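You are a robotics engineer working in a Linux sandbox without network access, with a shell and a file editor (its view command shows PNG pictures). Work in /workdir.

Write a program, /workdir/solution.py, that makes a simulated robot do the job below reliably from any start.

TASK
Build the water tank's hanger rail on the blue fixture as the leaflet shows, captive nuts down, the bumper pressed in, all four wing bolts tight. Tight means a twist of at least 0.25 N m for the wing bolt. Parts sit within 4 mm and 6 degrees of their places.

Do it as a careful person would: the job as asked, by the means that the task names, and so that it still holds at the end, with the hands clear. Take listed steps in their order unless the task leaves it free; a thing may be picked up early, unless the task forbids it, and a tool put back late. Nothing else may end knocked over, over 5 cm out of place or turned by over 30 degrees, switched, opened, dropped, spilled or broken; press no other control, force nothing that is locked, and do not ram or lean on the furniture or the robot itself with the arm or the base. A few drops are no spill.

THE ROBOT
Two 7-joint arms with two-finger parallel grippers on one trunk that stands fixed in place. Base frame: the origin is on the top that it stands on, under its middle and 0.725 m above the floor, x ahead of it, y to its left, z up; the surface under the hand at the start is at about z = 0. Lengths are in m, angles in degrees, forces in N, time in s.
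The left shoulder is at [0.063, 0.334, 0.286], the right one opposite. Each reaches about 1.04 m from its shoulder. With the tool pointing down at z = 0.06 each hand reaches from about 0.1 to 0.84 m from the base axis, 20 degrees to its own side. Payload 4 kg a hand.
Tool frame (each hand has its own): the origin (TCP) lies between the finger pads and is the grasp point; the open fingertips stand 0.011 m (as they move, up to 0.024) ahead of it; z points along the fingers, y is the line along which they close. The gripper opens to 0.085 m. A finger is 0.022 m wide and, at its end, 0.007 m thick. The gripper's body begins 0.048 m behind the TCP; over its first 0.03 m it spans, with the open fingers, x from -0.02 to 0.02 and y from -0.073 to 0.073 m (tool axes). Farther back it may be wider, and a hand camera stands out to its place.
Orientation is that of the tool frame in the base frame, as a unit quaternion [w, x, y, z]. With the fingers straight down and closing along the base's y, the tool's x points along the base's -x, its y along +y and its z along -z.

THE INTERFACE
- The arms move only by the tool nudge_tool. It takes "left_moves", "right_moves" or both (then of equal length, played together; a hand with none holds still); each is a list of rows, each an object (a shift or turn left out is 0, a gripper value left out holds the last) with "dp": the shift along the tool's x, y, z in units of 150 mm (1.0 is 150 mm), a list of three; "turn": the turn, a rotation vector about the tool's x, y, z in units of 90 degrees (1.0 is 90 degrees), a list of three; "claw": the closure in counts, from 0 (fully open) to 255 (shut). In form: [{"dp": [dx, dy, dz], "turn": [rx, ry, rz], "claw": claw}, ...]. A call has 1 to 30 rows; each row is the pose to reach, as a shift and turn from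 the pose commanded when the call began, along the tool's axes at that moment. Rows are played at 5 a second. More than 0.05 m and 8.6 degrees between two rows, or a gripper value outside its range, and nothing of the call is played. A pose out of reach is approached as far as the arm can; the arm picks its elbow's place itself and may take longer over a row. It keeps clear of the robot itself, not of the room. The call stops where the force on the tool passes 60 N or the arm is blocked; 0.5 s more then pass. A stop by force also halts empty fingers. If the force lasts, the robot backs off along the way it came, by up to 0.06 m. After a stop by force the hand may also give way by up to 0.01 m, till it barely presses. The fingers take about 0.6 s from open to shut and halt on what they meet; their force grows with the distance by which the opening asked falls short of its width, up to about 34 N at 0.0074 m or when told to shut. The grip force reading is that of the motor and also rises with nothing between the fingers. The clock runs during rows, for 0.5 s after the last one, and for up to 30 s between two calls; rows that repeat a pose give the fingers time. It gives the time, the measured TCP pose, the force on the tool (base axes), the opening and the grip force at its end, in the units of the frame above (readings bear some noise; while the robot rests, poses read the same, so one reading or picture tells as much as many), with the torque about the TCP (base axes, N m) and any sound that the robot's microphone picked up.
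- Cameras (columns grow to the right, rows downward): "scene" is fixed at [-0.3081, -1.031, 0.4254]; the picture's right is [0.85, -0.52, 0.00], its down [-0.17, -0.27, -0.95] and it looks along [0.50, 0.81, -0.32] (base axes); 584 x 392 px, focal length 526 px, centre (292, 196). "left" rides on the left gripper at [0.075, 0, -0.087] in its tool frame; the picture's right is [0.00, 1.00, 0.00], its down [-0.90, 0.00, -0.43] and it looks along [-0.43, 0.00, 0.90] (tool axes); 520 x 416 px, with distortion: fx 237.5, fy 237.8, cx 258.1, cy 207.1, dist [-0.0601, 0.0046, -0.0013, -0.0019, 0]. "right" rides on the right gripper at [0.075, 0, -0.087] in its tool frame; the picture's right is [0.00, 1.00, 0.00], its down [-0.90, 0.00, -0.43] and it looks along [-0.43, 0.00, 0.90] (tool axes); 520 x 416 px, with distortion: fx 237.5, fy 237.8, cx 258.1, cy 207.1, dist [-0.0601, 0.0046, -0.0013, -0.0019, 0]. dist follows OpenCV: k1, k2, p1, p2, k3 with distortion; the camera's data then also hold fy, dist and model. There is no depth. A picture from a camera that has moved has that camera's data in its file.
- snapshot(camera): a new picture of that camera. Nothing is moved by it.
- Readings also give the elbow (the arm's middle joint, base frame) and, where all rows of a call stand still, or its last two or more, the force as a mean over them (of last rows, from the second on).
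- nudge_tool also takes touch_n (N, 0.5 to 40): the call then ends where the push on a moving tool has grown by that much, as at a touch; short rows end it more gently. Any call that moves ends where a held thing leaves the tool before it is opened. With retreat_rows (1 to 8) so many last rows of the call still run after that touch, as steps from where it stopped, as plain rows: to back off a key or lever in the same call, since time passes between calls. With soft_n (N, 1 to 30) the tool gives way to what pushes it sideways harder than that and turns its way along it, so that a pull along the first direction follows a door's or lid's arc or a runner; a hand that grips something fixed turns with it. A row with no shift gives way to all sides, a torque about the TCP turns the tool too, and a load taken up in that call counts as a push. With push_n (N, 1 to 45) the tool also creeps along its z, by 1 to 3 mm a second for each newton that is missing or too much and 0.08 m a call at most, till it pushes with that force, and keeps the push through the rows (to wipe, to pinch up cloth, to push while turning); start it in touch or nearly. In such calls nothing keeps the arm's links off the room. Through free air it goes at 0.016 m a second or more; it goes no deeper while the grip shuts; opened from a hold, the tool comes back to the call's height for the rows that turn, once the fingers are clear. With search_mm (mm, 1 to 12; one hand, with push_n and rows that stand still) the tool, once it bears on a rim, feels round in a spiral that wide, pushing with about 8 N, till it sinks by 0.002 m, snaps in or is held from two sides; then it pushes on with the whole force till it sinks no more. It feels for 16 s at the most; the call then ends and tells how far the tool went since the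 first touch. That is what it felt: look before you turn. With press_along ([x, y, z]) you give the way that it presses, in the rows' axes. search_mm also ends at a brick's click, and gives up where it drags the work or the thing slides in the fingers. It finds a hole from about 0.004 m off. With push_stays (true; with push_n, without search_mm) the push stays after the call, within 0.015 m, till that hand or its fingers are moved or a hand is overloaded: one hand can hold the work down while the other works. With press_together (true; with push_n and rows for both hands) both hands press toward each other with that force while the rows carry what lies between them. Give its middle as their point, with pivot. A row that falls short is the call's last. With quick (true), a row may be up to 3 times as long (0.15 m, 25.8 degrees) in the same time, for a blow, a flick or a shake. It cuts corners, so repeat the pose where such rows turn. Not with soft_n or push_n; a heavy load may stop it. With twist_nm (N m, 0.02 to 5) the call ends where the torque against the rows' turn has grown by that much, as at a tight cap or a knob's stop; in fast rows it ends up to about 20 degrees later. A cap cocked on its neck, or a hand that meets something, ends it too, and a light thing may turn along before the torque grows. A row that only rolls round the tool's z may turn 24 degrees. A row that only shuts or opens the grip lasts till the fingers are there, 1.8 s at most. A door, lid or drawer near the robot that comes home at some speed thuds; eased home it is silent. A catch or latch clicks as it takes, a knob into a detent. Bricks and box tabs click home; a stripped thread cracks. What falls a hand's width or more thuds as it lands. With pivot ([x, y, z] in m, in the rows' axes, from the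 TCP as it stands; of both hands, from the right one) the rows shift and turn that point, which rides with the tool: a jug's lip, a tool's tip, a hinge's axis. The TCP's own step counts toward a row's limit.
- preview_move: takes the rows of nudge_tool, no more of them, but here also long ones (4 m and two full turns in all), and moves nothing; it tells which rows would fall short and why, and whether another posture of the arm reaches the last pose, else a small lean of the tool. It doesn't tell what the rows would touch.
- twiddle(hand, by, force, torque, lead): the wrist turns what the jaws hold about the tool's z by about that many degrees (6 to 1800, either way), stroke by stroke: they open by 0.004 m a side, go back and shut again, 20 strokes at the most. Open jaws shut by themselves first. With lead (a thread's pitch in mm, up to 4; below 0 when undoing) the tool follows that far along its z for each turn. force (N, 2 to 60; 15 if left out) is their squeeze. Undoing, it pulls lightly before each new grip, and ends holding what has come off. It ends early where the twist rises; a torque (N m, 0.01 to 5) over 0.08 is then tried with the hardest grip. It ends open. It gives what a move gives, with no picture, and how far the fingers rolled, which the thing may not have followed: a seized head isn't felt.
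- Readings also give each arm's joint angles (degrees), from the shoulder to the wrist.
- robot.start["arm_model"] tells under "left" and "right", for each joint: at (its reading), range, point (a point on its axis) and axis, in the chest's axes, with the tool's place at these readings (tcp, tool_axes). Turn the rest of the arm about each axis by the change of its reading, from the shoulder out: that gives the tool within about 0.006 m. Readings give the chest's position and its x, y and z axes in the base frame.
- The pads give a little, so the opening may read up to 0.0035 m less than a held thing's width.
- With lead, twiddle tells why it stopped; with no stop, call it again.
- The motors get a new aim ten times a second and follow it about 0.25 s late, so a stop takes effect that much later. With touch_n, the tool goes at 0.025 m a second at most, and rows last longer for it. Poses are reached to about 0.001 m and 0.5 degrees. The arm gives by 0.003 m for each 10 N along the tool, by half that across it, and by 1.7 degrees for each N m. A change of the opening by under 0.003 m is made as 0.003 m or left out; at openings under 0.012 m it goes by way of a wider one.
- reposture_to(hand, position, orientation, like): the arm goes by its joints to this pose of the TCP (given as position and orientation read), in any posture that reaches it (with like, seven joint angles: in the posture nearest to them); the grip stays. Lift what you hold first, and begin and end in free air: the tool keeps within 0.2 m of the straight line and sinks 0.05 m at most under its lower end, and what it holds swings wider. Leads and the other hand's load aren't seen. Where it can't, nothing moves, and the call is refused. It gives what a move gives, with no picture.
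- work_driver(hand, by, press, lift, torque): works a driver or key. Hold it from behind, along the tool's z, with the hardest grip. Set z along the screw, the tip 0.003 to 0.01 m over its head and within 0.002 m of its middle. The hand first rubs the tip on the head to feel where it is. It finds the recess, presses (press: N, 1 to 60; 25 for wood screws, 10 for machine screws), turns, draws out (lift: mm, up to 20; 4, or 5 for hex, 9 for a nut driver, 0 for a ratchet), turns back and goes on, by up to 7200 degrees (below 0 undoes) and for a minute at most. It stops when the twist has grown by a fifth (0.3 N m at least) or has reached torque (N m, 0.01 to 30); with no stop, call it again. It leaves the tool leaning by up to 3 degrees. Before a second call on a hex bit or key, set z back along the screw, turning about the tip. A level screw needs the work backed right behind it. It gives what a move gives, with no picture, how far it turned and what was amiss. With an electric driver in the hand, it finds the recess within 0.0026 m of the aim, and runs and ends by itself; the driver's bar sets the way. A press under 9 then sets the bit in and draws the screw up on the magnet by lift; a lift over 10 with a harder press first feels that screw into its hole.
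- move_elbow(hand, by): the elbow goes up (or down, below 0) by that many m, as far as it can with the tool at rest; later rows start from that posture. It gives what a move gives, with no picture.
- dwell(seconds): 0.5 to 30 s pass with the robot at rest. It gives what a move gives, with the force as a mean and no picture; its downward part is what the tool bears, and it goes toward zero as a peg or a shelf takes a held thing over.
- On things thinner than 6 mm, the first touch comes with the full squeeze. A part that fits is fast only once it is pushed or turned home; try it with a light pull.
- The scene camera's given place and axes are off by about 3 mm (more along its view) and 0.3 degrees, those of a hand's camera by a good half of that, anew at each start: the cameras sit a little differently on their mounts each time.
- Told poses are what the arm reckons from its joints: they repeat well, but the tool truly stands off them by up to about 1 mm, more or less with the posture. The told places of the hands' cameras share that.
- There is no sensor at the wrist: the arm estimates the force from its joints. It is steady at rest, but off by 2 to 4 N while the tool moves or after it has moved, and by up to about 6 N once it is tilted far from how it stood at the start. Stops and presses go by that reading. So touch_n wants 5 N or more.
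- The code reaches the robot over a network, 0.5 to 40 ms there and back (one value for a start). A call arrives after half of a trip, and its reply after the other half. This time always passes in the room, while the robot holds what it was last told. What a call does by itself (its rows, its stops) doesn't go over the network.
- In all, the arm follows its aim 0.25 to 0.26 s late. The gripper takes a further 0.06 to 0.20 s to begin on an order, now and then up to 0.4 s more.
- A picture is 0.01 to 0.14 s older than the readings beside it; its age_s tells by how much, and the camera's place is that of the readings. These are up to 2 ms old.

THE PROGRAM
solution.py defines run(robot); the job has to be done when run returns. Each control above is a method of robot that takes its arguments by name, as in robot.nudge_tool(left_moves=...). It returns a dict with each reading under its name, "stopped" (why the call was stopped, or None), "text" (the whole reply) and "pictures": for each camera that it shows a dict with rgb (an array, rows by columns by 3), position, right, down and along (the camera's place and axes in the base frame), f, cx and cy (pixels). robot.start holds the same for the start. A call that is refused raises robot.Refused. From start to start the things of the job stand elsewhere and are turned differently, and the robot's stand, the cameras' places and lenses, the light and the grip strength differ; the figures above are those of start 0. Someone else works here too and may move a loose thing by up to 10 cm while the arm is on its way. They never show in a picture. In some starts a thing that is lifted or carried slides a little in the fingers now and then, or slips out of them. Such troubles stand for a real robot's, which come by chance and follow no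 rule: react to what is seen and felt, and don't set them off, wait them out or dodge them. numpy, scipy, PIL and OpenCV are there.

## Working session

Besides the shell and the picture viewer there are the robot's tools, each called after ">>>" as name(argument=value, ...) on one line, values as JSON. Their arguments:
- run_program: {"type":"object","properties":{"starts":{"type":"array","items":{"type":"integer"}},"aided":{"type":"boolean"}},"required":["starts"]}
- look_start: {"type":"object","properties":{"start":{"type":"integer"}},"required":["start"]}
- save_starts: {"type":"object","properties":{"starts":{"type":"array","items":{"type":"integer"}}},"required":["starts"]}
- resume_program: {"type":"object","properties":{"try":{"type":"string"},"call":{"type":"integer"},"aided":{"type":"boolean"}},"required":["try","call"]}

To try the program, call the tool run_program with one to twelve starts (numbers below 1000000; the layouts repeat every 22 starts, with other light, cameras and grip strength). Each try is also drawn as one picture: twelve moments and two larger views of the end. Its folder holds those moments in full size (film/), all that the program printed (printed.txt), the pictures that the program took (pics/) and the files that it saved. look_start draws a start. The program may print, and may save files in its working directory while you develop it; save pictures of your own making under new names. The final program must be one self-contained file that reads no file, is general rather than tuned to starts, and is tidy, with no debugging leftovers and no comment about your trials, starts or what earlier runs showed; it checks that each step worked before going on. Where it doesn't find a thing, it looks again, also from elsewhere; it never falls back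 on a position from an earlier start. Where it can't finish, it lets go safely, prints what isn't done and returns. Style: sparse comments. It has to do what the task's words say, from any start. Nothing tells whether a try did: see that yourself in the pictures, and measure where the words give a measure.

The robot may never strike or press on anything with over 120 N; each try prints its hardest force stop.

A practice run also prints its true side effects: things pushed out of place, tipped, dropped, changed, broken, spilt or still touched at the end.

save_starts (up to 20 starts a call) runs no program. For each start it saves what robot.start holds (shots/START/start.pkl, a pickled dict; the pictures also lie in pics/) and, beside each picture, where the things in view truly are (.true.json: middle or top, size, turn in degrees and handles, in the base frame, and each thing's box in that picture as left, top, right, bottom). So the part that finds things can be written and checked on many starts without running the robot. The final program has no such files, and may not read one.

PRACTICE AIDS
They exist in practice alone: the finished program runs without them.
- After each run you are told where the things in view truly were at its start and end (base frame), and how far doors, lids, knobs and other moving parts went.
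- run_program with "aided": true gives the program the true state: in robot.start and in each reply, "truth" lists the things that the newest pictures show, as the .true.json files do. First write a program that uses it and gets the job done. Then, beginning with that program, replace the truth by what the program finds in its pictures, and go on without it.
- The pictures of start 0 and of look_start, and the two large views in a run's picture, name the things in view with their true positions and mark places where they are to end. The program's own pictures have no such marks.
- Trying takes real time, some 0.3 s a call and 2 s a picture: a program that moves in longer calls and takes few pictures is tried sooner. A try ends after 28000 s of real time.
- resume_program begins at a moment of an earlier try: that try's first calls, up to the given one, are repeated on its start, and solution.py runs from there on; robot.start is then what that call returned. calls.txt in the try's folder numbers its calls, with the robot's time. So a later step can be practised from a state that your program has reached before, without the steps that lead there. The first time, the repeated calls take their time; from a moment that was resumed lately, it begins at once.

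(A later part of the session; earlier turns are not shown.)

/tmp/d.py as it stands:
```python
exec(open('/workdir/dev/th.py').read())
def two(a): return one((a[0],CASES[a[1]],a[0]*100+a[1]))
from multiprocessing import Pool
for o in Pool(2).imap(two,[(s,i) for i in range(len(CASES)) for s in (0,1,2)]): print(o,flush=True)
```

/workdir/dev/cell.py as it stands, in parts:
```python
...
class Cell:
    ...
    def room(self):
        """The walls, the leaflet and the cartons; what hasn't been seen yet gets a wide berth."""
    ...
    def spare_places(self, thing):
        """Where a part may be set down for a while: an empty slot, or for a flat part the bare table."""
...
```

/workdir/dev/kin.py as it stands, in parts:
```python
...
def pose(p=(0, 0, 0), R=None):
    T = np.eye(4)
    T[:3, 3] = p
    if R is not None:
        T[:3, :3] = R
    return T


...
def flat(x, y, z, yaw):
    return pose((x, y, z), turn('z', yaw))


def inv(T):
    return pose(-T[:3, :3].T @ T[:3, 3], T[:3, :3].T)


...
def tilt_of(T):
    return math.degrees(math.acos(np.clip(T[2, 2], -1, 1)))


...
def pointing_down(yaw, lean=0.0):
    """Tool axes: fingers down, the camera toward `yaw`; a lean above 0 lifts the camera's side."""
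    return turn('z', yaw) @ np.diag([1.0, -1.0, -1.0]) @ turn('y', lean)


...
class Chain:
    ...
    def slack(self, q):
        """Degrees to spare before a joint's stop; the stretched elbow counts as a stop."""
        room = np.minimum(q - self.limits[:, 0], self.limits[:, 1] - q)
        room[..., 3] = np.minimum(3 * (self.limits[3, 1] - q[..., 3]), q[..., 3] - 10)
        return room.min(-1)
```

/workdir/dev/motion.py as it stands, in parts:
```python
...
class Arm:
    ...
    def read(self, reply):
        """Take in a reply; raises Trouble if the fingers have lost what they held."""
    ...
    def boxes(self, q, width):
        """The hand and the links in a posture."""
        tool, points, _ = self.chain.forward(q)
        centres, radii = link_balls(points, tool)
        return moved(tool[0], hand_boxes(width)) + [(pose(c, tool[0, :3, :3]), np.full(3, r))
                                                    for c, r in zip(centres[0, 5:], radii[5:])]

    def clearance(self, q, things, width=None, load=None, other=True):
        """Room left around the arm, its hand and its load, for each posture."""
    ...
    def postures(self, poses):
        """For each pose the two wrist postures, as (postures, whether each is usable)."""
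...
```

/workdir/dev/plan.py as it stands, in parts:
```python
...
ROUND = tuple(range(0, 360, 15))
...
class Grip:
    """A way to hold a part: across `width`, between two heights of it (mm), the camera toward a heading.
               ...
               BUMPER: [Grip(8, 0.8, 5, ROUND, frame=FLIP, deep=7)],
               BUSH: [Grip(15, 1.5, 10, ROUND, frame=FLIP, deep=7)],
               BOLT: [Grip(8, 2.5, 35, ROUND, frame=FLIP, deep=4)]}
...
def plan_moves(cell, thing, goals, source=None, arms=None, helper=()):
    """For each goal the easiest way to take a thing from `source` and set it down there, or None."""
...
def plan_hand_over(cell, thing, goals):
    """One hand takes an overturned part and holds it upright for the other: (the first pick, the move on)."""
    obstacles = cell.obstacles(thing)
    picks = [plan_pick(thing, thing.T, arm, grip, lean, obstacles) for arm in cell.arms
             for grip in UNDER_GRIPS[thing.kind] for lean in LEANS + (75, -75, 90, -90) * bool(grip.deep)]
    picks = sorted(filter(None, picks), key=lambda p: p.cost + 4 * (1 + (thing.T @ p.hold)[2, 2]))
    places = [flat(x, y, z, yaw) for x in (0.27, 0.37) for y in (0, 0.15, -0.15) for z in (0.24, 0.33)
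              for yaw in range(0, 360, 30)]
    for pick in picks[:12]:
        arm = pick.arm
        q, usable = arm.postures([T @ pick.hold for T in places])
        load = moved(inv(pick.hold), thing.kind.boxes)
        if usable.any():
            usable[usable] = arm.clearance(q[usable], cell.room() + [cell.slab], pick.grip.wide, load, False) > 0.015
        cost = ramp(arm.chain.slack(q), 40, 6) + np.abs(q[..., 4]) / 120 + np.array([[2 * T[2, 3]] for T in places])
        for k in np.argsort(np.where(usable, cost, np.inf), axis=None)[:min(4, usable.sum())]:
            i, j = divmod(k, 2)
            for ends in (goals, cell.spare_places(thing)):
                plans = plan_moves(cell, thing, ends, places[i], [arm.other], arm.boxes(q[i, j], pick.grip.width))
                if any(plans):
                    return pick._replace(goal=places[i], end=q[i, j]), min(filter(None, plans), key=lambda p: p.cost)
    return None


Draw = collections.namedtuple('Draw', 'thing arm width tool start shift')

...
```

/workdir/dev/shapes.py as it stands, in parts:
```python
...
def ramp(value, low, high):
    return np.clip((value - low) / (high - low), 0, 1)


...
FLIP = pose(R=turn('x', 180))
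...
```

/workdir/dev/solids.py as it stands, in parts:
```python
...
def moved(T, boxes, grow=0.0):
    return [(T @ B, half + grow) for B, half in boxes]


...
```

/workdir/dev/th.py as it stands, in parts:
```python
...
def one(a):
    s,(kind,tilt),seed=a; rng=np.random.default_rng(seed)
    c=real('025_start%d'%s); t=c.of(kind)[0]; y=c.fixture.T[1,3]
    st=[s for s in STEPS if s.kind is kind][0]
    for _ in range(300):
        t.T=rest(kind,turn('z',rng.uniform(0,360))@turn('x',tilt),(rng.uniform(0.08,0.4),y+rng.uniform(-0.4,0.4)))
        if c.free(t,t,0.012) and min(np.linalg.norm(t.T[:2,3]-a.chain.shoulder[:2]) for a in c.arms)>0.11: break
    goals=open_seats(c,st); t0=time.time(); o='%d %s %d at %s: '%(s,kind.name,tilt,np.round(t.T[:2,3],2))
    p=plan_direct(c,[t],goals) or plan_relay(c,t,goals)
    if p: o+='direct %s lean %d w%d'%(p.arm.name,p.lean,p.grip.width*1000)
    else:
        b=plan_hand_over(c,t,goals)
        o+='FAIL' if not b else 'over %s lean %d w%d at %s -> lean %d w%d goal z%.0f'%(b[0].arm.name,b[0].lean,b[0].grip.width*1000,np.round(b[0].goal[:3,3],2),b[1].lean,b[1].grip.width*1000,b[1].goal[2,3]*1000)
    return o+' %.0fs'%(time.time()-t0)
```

```bash
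cd /workdir; python3 - <<'E'
def rd(f): return open(f'dev/{f}.py').read()
def wr(f,s): open(f'dev/{f}.py','w').write(s)
def sub(f,a,b):
    s=rd(f); assert a in s,(f,a); wr(f,s.replace(a,b,1))
def span(f,a,b,new):
    s=rd(f); i=s.index(a); j=s.index(b,i) if b else len(s); wr(f,s[:i]+new+s[j:])
span('plan','    places = [flat(x, y, z, yaw) for x in (0.27','Draw = coll','''    tools = [pose((x, y, z), pointing_down(yaw, lean * side)) for x, y, z, yaw, lean, side in itertools.product(
        (0.27, 0.37), (0, 0.15, -0.15), (0.24, 0.33), range(0, 360, 30), (75, 90, 105, 120, 135), (1, -1))]
    reach = {arm: arm.postures(tools) for arm in {pick.arm for pick in picks}}
    for pick in picks:
        arm, (q, usable) = pick.arm, reach[pick.arm]
        places = [T @ inv(pick.hold) for T in tools]
        tilts = np.array([[tilt_of(T)] for T in places])
        cost = np.where(usable & (tilts < 40), ramp(arm.chain.slack(q), 30, 6) + np.abs(q[..., 4]) / 120 + tilts / 30, 99)
        tries = 0
        for k in np.argsort(cost, axis=None)[:(cost < 99).sum()]:
            i, j = divmod(k, 2)
            load = moved(inv(pick.hold), thing.kind.boxes)
            if tries == 3 or arm.clearance(q[i, j], cell.room() + [cell.slab], pick.grip.wide, load, False)[0] < 0.015:
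                continue
            tries += 1
            for ends in (goals, cell.spare_places(thing)):
                plans = plan_moves(cell, thing, ends, places[i], [arm.other], arm.boxes(q[i, j], pick.grip.width))
                if any(plans):
                    return pick._replace(goal=places[i], end=q[i, j]), min(filter(None, plans), key=lambda p: p.cost)
    return None


''')
sub('plan',"Grip(15, 1.5, 10, ROUND, frame=FLIP, deep=7)","Grip(15, 1.5, 10, ROUND, frame=FLIP, deep=5)")
sub('plan',"LEANS + (75, -75, 90, -90) * bool(grip.deep)]","LEANS + (70, -70, 80, -80, 90, -90) * bool(grip.deep)]")
E
sed -i "s/ at %s -> lean/ at %s t%d -> lean/; s/np.round(b\[0\].goal\[:3,3\],2),/np.round(b[0].goal[:3,3],2),tilt_of(b[0].goal),/" dev/th.py; cp /tmp/d.py dev/th2.py; timeout 500 python3 /tmp/d.py | grep -v direct
```

```text
0 bumper 180 at [ 0.34 -0.58]: over right lean 37 w8 at [0.39 0.15 0.35] t38 -> lean 30 w24 goal z49 1s
1 bumper 180 at [0.39 0.04]: over right lean 37 w8 at [0.39 0.15 0.35] t37 -> lean 30 w24 goal z49 1s
2 bumper 180 at [0.37 0.24]: over right lean 37 w8 at [0.39 0.15 0.35] t38 -> lean -30 w24 goal z49 1s
0 bumper 90 at [ 0.12 -0.09]: over left lean 90 w8 at [0.39 0.16 0.25] t0 -> lean 12 w24 goal z49 1s
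1 bumper 90 at [0.2  0.44]: over left lean 70 w8 at [0.37 0.12 0.25] t20 -> lean 0 w24 goal z49 1s
2 bumper 90 at [0.25 0.53]: over left lean -80 w8 at [ 0.39 -0.16  0.34] t9 -> lean 0 w24 goal z49 1s
0 bush 180 at [ 0.29 -0.25]: over left lean -37 w15 at [ 0.37 -0.17  0.35] t38 -> lean 0 w24 goal z61 1s
1 bush 180 at [0.3  0.19]: over right lean 37 w15 at [0.39 0.15 0.35] t37 -> lean 30 w24 goal z61 1s
2 bush 180 at [0.22 0.47]: over right lean -37 w15 at [0.37 0.17 0.35] t38 -> lean 0 w24 goal z61 1s
0 bush 90 at [0.13 0.  ]: FAIL 1s
1 bush 90 at [0.29 0.38]: over right lean -80 w15 at [0.39 0.16 0.34] t10 -> lean 0 w24 goal z61 1s
2 bush 90 at [0.08 0.21]: FAIL 1s
0 bush 65 at [0.24 0.2 ]: FAIL 1s
1 bush 65 at [ 0.3  -0.14]: FAIL 1s
2 bush 65 at [ 0.08 -0.02]: FAIL 1s
0 wing bolt 98 at [ 0.1  -0.14]: over left lean 90 w8 at [0.39 0.16 0.25] t0 -> lean 0 w4 goal z78 1s
1 wing bolt 98 at [ 0.09 -0.12]: over left lean 90 w8 at [0.37 0.13 0.25] t0 -> lean 0 w4 goal z78 1s
2 wing bolt 98 at [0.11 0.12]: over right lean -80 w8 at [0.39 0.16 0.34] t10 -> lean 12 w4 goal z78 1s
0 anchor plate 180 at [0.25 0.11]: over right lean -37 w40 at [0.37 0.17 0.34] t38 -> lean -22 w58 goal z25 2s
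1 anchor plate 180 at [0.1  0.14]: over right lean -37 w14 at [0.37 0.18 0.35] t38 -> lean 0 w40 goal z41 2s
2 anchor plate 180 at [0.33 0.58]: over left lean -37 w40 at [ 0.37 -0.17  0.34] t38 -> lean -12 w40 goal z41 1s
0 pad 180 at [0.4 0.2]: over right lean -37 w40 at [0.37 0.13 0.37] t38 -> lean 0 w40 goal z49 1s
1 pad 180 at [0.12 0.45]: over left lean -44 w40 at [ 0.37 -0.2   0.32] t30 -> lean 0 w40 goal z49 1s
2 pad 180 at [0.35 0.57]: over left lean -37 w40 at [ 0.37 -0.2   0.31] t38 -> lean 0 w40 goal z49 1s
0 bracket 90 at [ 0.36 -0.53]: FAIL 1s
2 bracket 90 at [0.36 0.51]: FAIL 1s
0 rail 180 at [ 0.33 -0.39]: over right lean -37 w50 at [0.37 0.13 0.38] t38 -> lean 0 w50 goal z46 1s
1 rail 180 at [0.4  0.22]: over left lean -37 w50 at [ 0.37 -0.21  0.31] t38 -> lean 0 w50 goal z46 1s
2 rail 180 at [0.28 0.6 ]: over left lean -37 w50 at [ 0.37 -0.13  0.38] t38 -> lean 0 w50 goal z46 1s
```

```bash
cd /workdir; ls; ls dev; wc -l dev/*.py; cat dev/mk.sh
```

```text
dev
pics
runs
shots
show.py
solution.py
start0
base.py
cell.py
debug.py
dr.py
drop.py
geo.py
job.py
kin.py
mk.sh
mont.py
motion.py
plan.py
pops.py
pv.py
search.py
shapes.py
solids.py
te.py
th.py
th2.py
tp.py
ts.py
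tv.py
vision.py
xbase.py
    56 dev/base.py
   196 dev/cell.py
    96 dev/debug.py
    14 dev/dr.py
    38 dev/drop.py
    37 dev/geo.py
   407 dev/job.py
   157 dev/kin.py
    12 dev/mont.py
   275 dev/motion.py
   219 dev/plan.py
    14 dev/pops.py
     7 dev/pv.py
   115 dev/search.py
   156 dev/shapes.py
    90 dev/solids.py
    46 dev/te.py
    20 dev/th.py
     4 dev/th2.py
    59 dev/tp.py
    21 dev/ts.py
    65 dev/tv.py
   250 dev/vision.py
    44 dev/xbase.py
  2398 total
#!/bin/bash
cd /workdir; cat dev/{kin,solids,shapes,vision,search,motion,plan,cell,job,debug}.py "$@" > solution.py; python3 -c "
import solution" && rm -rf __pycache__
```

```bash
cd /workdir; cat dev/job.py
```

```text
# ---------------------------------------------------------------- handling

# The leaflet's steps: the kind, its places along the fixture, the height of its seat, how far above
# the seat it first meets something, and from how far above it is let go (mm).
Step = collections.namedtuple('Step', 'kind places height entry drop')
STEPS = [Step(PLATE, NESTS, 41, 28, 2), Step(RAIL, (0,), 46, 23, 2), Step(BUMPER, (0,), 49, 6, -4),
         Step(PAD, (-90, 90), 49, 20, 2), Step(BRACKET, (-90, 90), 57, 12, 2), Step(BUSH, NESTS, 61, 11, 2),
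         Step(BOLT, NESTS, 78, 28, -4)]
SOCKETS = {BUMPER: RAIL, BUSH: BRACKET, BOLT: BUSH}
WIDE_REACH, CLOSE_REACH = (6, 4, 3, 2, 1.5, 1.5), (2, 1.5, 1.5)


class Stuck(Exception):
    """The job can't go on."""


def refit(cell, thing, view, spread=LEVEL, about=None):
    """The pose near the known one that suits the picture best, and the share of its edges that are met."""
    kind, views = thing.kind, [cell.seen_by(view, thing)]
    spread = spread if kind.period or tilt_of(thing.T) > 10 else spread[:5] + (0,)
    widest = np.argsort(spread, kind='stable')[-3:]
    grid = [(1.5 * s, 0.7 if k < 3 else 1) if k in widest else (0, 0) for k, s in enumerate(spread)]
    starts = (thing.T, WIDE_REACH), (thing.T, CLOSE_REACH), (hunt(kind, thing.T, views, grid, about), CLOSE_REACH)
    fits = [fit(kind, T, views, spread, reaches, about) for T, reaches in starts]
    T, met, shown = max(fits, key=lambda f: f[1] - 10 * gap(f[0], thing.T)[0])
    note('refit', thing, T, met, shown)
    return T, met


def confirm(cell, thing, view):
    """Correct where a part lies; raises Trouble if it isn't about where it was."""
    upright = tilt_of(thing.T) < 0.5
    spread = (3, 3, 1, 2, 2, 8) if view.arm.other.held else LEVEL if upright else (2, 2, 0.5, 1, 1, 2)
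    T, met = refit(cell, thing, view, spread, pose(apply(thing.T, thing.kind.middle)))
    far, angle = gap(T, thing.T)
    if met < (0.6 if upright and not view.arm.other.held else 0.45):
        thing.lost = True
        raise Trouble(f'a {thing.kind.name} is not where it should be')
    thing.T = T
    if (far > 0.006 or angle > 8) and not view.arm.other.held:
        raise Trouble(f'a {thing.kind.name} has shifted')


def seek(cell, thing):
    """Find a part that was moved or has slipped from the fingers, however it lies."""
    kind, last = thing.kind, thing.T[:3, 3] * (1, 1, 0)
    known = [other for other in cell.things if not other.lost]
    y = cell.fixture.T[1, 3]
    stations = [np.array([x, y + dy, 0]) for x in (0.1, 0.33) for dy in (-0.45, -0.22, 0, 0.22, 0.45)]
    for point in [last] + sorted(stations, key=lambda station: np.linalg.norm(station - last)):
        views = cell.views_round(point, 0.3)
        found = [locate(kind, views, known, middle) for middle in suspects(kind, views, known, point, 10)]
        for T, met in sorted(found, key=lambda f: -f[1])[:2]:
            note('suspect', kind, T, met, len(views))
            close = cell.views_round(apply(T, kind.middle), 0.17 + 0.7 * kind.half.max()) if met > 0.5 else []
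            if len(close) > 1:
                T, met = locate(kind, close, known, apply(T, kind.middle))
                note('found', kind, T, met, len(close))
                if met > 0.62:
                    thing.T, thing.lost = T, False
                    return
    raise Stuck(f'a {kind.name} was not found again')


def take(cell, plan):
    """Grip a part, on the table or in the other hand, and lift it a little."""
    thing, arm, grip = plan.thing, plan.arm, plan.grip
    giver = arm.other if arm.other.held else None
    if not giver:
        arm.other.park()
    arm.jaws(grip.wide)
    arm.travel(plan.start)
    arm.move(shifted(thing.T @ plan.hold, HOVER * UP))
    confirm(cell, thing, arm.look())
    aim = thing.T @ plan.hold
    arm.move(shifted(aim, 0.022 * way_up(aim)), rest=0)
    try:
        arm.move(aim, 0.0012, step=0.004, touch_n=10)
        if not -0.004 < arm.jaws(0) - grip.width < 0.0025 or arm.width < 0.002:
            raise Trouble(f'the fingers missed a {thing.kind.name}')
    except Trouble:
        thing.lost = not giver
        arm.jaws(grip.wide)
        arm.line(shifted(arm.tool, HOVER * way_up(aim)), step=0.015)
        raise
    carried = inv(plan.hold)
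    carried[[0, 2], 3] = (inv(arm.tool) @ thing.T)[[0, 2], 3]
    if giver:
        giver.release(giver.span + 0.012)
    arm.held, arm.carried, arm.span = thing, carried, grip.width
    arm.move(shifted(arm.tool, HOVER * UP), step=0.015)
    if giver:
        giver.line(giver.tool @ pose((0, 0, -0.06)))
        giver.park()


def check_hold(cell, plan, view, doubt):
    """See whether the held part has slid in the fingers, and allow for it."""
    thing, arm = plan.thing, plan.arm
    pads = apply(thing.T, (plan.grip.along, 0, (plan.grip.low + plan.grip.high) / 2))
    about = flat(*pads, math.degrees(math.atan2(view.tool[0, 1], -view.tool[1, 1])))
    shown = Thing(SQUEEZED_PAD, thing.T) if thing.kind is PAD else thing
    _, before = refit(cell, shown, view, (0.7, 0.7, 0.7, 0, 1, 0), about)
    T, met = refit(cell, shown, view, (3, 0.7, 5, 0, 5, 0) if doubt else (0.7, 0.7, 5, 0, 1, 0), about)
    far, angle = gap(T, thing.T)
    plain = met > before + 0.2 and far > 0.0025 and thing.kind is not BOLT
    if met > 0.7 and (plain or doubt and met > before + 0.08):
        note('SLID', thing.kind.name, far, angle)
        thing.T, arm.carried = T, inv(view.tool) @ T


def socket_offset(cell, plan, view):
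    """How far the hole that a part goes into lies off its nominal place."""
    holders = [thing for thing in cell.of(SOCKETS.get(plan.thing.kind)) if thing.seated]
    if not holders or plan.goal[2, 3] < 0.045:
        return np.zeros(3)
    holder = min(holders, key=lambda thing: gap(thing.T, plan.goal)[0])
    T, met = refit(cell, holder, view, (1.5, 1.5, 0, 0, 0, 1))
    return (T @ inv(holder.T) @ plan.goal - plan.goal)[:3, 3] if met > 0.7 else np.zeros(3)


def lower(arm, aim, entry, drop):
    """Bring the held part down to the tool pose `aim`, feeling for the hole if it catches."""
    arm.move(shifted(aim, (entry + 0.004) * UP), 0.0007, step=0.005, touch_n=10)
    arm.line(shifted(aim, drop * UP), step=0.002, touch_n=8)
    note('short', arm.tool[2, 3] - aim[2, 3])
    if arm.tool[2, 3] - aim[2, 3] > (0.004 if drop > 0 else 0.0024):
        arm.press(10, search_mm=4)
        note('searched', arm.tool[2, 3] - aim[2, 3])
    return arm.tool[2, 3] - aim[2, 3] < np.clip(entry - 0.003, 0.004, 0.009)


def put(cell, plan, entry, drop):
    """Set the held part down at its goal and see that it lies there."""
    thing, arm = plan.thing, plan.arm
    arm.travel(plan.end)
    for attempt in range(3):
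        arm.move(shifted(plan.goal @ inv(arm.carried), max(HOVER, entry + 0.02) * UP))
        view = arm.look()
        check_hold(cell, plan, view, attempt > 0)
        if lower(arm, shifted(plan.goal, socket_offset(cell, plan, view)) @ inv(arm.carried), entry, drop):
            break
    else:
        raise Trouble(f'a {thing.kind.name} does not go into its place')
    if thing.kind is BUMPER and plan.goal[2, 3] > 0.045:
        arm.press(45, 8)
    arm.release(plan.grip.loose)
    thing.T = plan.goal
    arm.line(shifted(arm.tool, HOVER * UP), step=0.015)
    if not lies_right(cell, thing, arm.look()) and not lies_right(cell, thing, cell.any_view(thing.T[:3, 3], 0.2)):
        thing.lost = True
        raise Trouble(f'a {thing.kind.name} does not lie right')


def lies_right(cell, thing, view):
    T, met = refit(cell, thing, view, (2, 2, 1.5, 1.5, 1.5, 2))
    return met > 0.6 and in_seat(thing.kind, T, [thing.T])


def transfer(cell, plan, step):
    """Take a part to its goal; if it can't be set down there, it goes back or to a spare place."""
    thing, source = plan.thing, plan.thing.T
    try:
        take(cell, plan)
        put(cell, plan, step.entry / 1000, step.drop / 1000)
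    except Trouble as why:
        thing.failed.append((plan.arm.name, plan.lean))
        if plan.arm.held:
            note('BACK', why)
            ways = (plan_put(plan, T, cell.obstacles(thing)) for T in cell.spare_places(thing))
            back = min(filter(None, ways), key=lambda p: gap(p.goal, source)[0], default=None)
            put(cell, back or plan._replace(goal=source, end=plan.start), 0.03, -0.004)
        raise


def hand_over(cell, pick, plan, step):
    """Turn a part upright with one hand and take it on with the other."""
    thing, arm, source = pick.thing, pick.arm, pick.thing.T
    try:
        take(cell, pick)
        arm.travel(pick.end)
        arm.move(pick.goal @ inv(arm.carried), 0.001)
        transfer(cell, plan, step)
    except Trouble:
        thing.failed.append((arm.name, pick.lean))
        if arm.held:
            arm.other.park()
            arm.travel(pick.start)
            arm.move(shifted(source @ pick.hold, HOVER * UP))
            arm.line(source @ pick.hold, step=0.004, touch_n=8)
            arm.release(pick.grip.wide)
            thing.lost = True
        raise


def draw_clear(cell, draw):
    thing, arm = draw.thing, draw.arm
    arm.other.park()
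    arm.jaws(draw.width)
    arm.travel(draw.start)
    arm.move(shifted(draw.tool, HOVER * UP))
    was = thing.T
    confirm(cell, thing, arm.look())
    aim = shifted(draw.tool, thing.T[:3, 3] - was[:3, 3])
    arm.move(shifted(aim, 0.022 * UP), rest=0)
    arm.move(aim, step=0.004, touch_n=10)
    arm.line(shifted(aim, draw.shift), step=0.004, touch_n=15)
    way = draw.shift / np.linalg.norm(draw.shift)
    thing.T = shifted(thing.T, way * max(0, (arm.tool - aim)[:3, 3] @ way - 0.004))
    arm.move(shifted(arm.tool, 0.08 * UP - 0.01 * way), step=0.015)
    view = arm.look()
    thing.T = hunt(thing.kind, thing.T, [view], [(12, 2), (12, 2), (0, 0), (0, 0), (0, 0), (24, 3)])
    confirm(cell, thing, view)


def open_seats(cell, step):
    seats = [cell.fixture.T @ pose((x / 1000, 0, step.height / 1000)) for x in step.places]
    return [T for T in seats if not any(t.seated and gap(t.T, T)[0] < 0.01 for t in cell.of(step.kind))]


def in_seat(kind, T, seats):
    """Whether a part at T sits in one of these seats."""
    askew = [abs(wrap(yaw_of(T) - yaw_of(S), 180)) if kind.period and kind is not BOLT else 0 for S in seats]
    return any(gap(T, S)[0] < 0.0035 and max(off, tilt_of(T)) < 5 for S, off in zip(seats, askew))


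def move_one(cell, step):
    """Make one move toward filling a step's seats."""
    goals = open_seats(cell, step)
    loose = [thing for thing in cell.of(step.kind) if not thing.seated]
    for thing in loose:
        if thing.lost:
            seek(cell, thing)
            thing.seated, thing.strayed = in_seat(step.kind, thing.T, goals), True
            return
    for things in ([thing for thing in loose if thing.strayed], loose):
        plan = things and plan_direct(cell, things, goals)
        for thing in things:
            plan = plan or plan_relay(cell, thing, goals)
        if plan:
            note('plan', plan.thing, plan)
            transfer(cell, plan, step)
            plan.thing.seated = in_seat(step.kind, plan.goal, goals)
            return
        for thing in things:
            both = tilt_of(thing.T) > 35 and plan_hand_over(cell, thing, goals)
            if both:
                note('plan', thing, both[0]), note('relay', thing, both[1])
                hand_over(cell, *both, step)
                thing.seated = in_seat(step.kind, both[1].goal, goals)
                return
    for thing in loose:
        draw = not cell.slots(step.kind) and plan_draw(cell, thing, goals)
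        if draw:
            note('draw', thing.kind.name, thing.T, draw.arm.name, draw.tool, np.round(draw.shift, 3))
            return draw_clear(cell, draw)
    raise Stuck(f'there is no way to handle a {step.kind.name}')


def inspect(cell, things):
    """Look over seated parts again; one that no picture shows in its seat is taken for lost."""
    for yaws in ((0, 180), (90, 270)):
        if things:
            view = cell.any_view(np.mean([thing.T[:3, 3] for thing in things], 0), 0.24, yaws)
            things = [thing for thing in things if not lies_right(cell, thing, view)]
    for thing in things:
        thing.seated, thing.lost = False, True


def advance(cell):
    """Work on the first step that isn't finished."""
    step = next(step for step in STEPS if open_seats(cell, step))
    move_one(cell, step)
    if len(step.places) > 1 and not open_seats(cell, step):
        inspect(cell, cell.of(step.kind))


def persist(cell, tries, done, action, what):
    """Repeat an action, whatever trouble it meets, till its work is done."""
    for _ in range(tries):
        if done():
            return
        checkpoint(cell)
        try:
            action()
        except Trouble as why:
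            note('TROUBLE', why)
            if any(arm.held for arm in cell.arms):
                raise Stuck(str(why))
    if not done():
        raise Stuck(what)


def press_bumper(cell):
    """Push on the bumper with shut fingers."""
    bumper = cell.of(BUMPER)[0]
    tools = [pose(bumper.T[:3, 3] + (0.017 + tip_ahead(0)) * UP, pointing_down(yaw)) for yaw in ROUND]
    stances = [(best_stance(arm, tools, 0, cell.obstacles(bumper), arm.joints), arm) for arm in cell.arms]
    if not any(stance for stance, _ in stances):
        raise Stuck('the bumper is out of reach')
    (_, k, above), arm = min((s for s in stances if s[0]), key=lambda s: s[0][0])
    arm.other.park()
    arm.jaws(0)
    arm.travel(above)
    arm.move(shifted(tools[k], 0.005 * UP), 0.001)
    arm.line(shifted(tools[k], -0.006 * UP), step=0.002, touch_n=8)
    arm.press(45, 10)
    arm.line(shifted(arm.tool, HOVER * UP), step=0.015)


def tighten(cell, bolt):
    """Run a wing bolt down by half turns till it resists."""
    strokes = plan_strokes(cell, bolt)
    if not strokes:
        raise Stuck('a wing bolt is out of reach')
    arm, first = strokes
    grip = GRIPS[BOLT][0]

    def tool(yaw, z):
        return flat(*bolt.T[:2, 3], z, yaw) @ grip.tool(0, 0)

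    def wings():
        return first - (first - yaw_of(bolt.T)) % 180

    arm.other.park()
    arm.jaws(grip.wide)
    above = shifted(tool(first - 90, bolt.T[2, 3]), 0.08 * UP)
    arm.go([above])
    arm.move(shifted(tool(wings(), bolt.T[2, 3]), HOVER * UP))
    view = arm.look()
    bolt.T = hunt(BOLT, bolt.T, [cell.seen_by(view, bolt)], [(2, 1), (2, 1), (0, 0), (0, 0), (0, 0), (90, 6)])
    bolt.T = refit(cell, bolt, view, (1, 1, 0, 0, 0, 5))[0]
    yaw, z = first - 90 + wrap(yaw_of(bolt.T) - first + 90, 180), bolt.T[2, 3]
    arm.move(shifted(tool(yaw, z), 0.022 * UP))
    arm.move(tool(yaw, z), 0.0012, step=0.004, touch_n=10)
    try:
        run_down(arm, first)
    finally:
        arm.jaws(grip.wide)
        bolt.T = flat(*bolt.T[:2, 3], z + arm.tool[2, 3] - tool(yaw, z)[2, 3], yaw_of(arm.tool))
    arm.line(shifted(arm.tool, HOVER * UP), step=0.015)
    refit(cell, bolt, arm.look(), (1, 1, 3, 0, 0, 5))
    if bolt.T[2, 3] > 0.073:
        raise Trouble('a wing bolt binds before it is down')
    bolt.tight = True


def run_down(arm, first):
    """Turn the wings clockwise, from the heading `first` on for half a turn at a time, till they resist."""
    for _ in range(24):
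        arm.jaws(0)
        if arm.roll(90 + wrap(yaw_of(arm.tool) - first + 90), twist_nm=0.4, push_n=4):
            arm.roll(5, rest=2)
            note('twist', arm.torque[2], arm.tool)
            if arm.torque[2] > 0.5:
                return
        left = 90 + wrap(yaw_of(arm.tool) - first + 90)
        if left < 12:
            arm.jaws(SWEEP)
            arm.roll(-180, rest=2)
    raise Trouble('a wing bolt turns without getting tight')


def build(cell):
    for step in STEPS:
        persist(cell, 3 * len(step.places) + 12, lambda: not open_seats(cell, step), lambda: advance(cell),
                f'a {step.kind.name} would not go into its place')
        if step.kind is BUMPER:
            persist(cell, 3, lambda: cell.snapped, lambda: press_bumper(cell), 'the bumper does not snap in')
    for bolt in sorted(cell.of(BOLT), key=lambda bolt: abs(bolt.T[1, 3] - cell.fixture.T[1, 3])):
        persist(cell, 3, lambda: bolt.tight, lambda: tighten(cell, bolt), 'a wing bolt does not get tight')


def stand_clear(cell):
    """Set down whatever is still held, and take the hands away."""
    for arm in cell.arms:
        with contextlib.suppress(Trouble, cell.robot.Refused):
            if arm.held:
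                arm.line(shifted(arm.tool, -arm.tool[2, 3] * UP), step=0.005, touch_n=8)
            arm.release(max(arm.width + 0.012, 0.02))
            arm.rise()
    for arm in cell.arms:
        with contextlib.suppress(Trouble, cell.robot.Refused):
            arm.park()


def left_undone(cell):
    missing = [(step.kind.name, len(step.places) - sum(t.seated for t in cell.of(step.kind))) for step in STEPS]
    out = [f'{count} x {name} not in place' for name, count in missing if count]
    if not cell.snapped:
        out.append('bumper not pressed in')
    loose = len(NESTS) - sum(bolt.tight for bolt in cell.of(BOLT))
    return out + ([f'{loose} x wing bolt not tight'] if loose else [])


def run(robot):
    cell = Cell(robot)
    try:
        cell.survey()
        build(cell)
    except (Stuck, Trouble, robot.Refused) as why:
        print('Stopped:', why)
    stand_clear(cell)
    undone = left_undone(cell)
    print('Not done: ' + '; '.join(undone) if undone else 'The hanger rail is built and its bolts are tight.')
```

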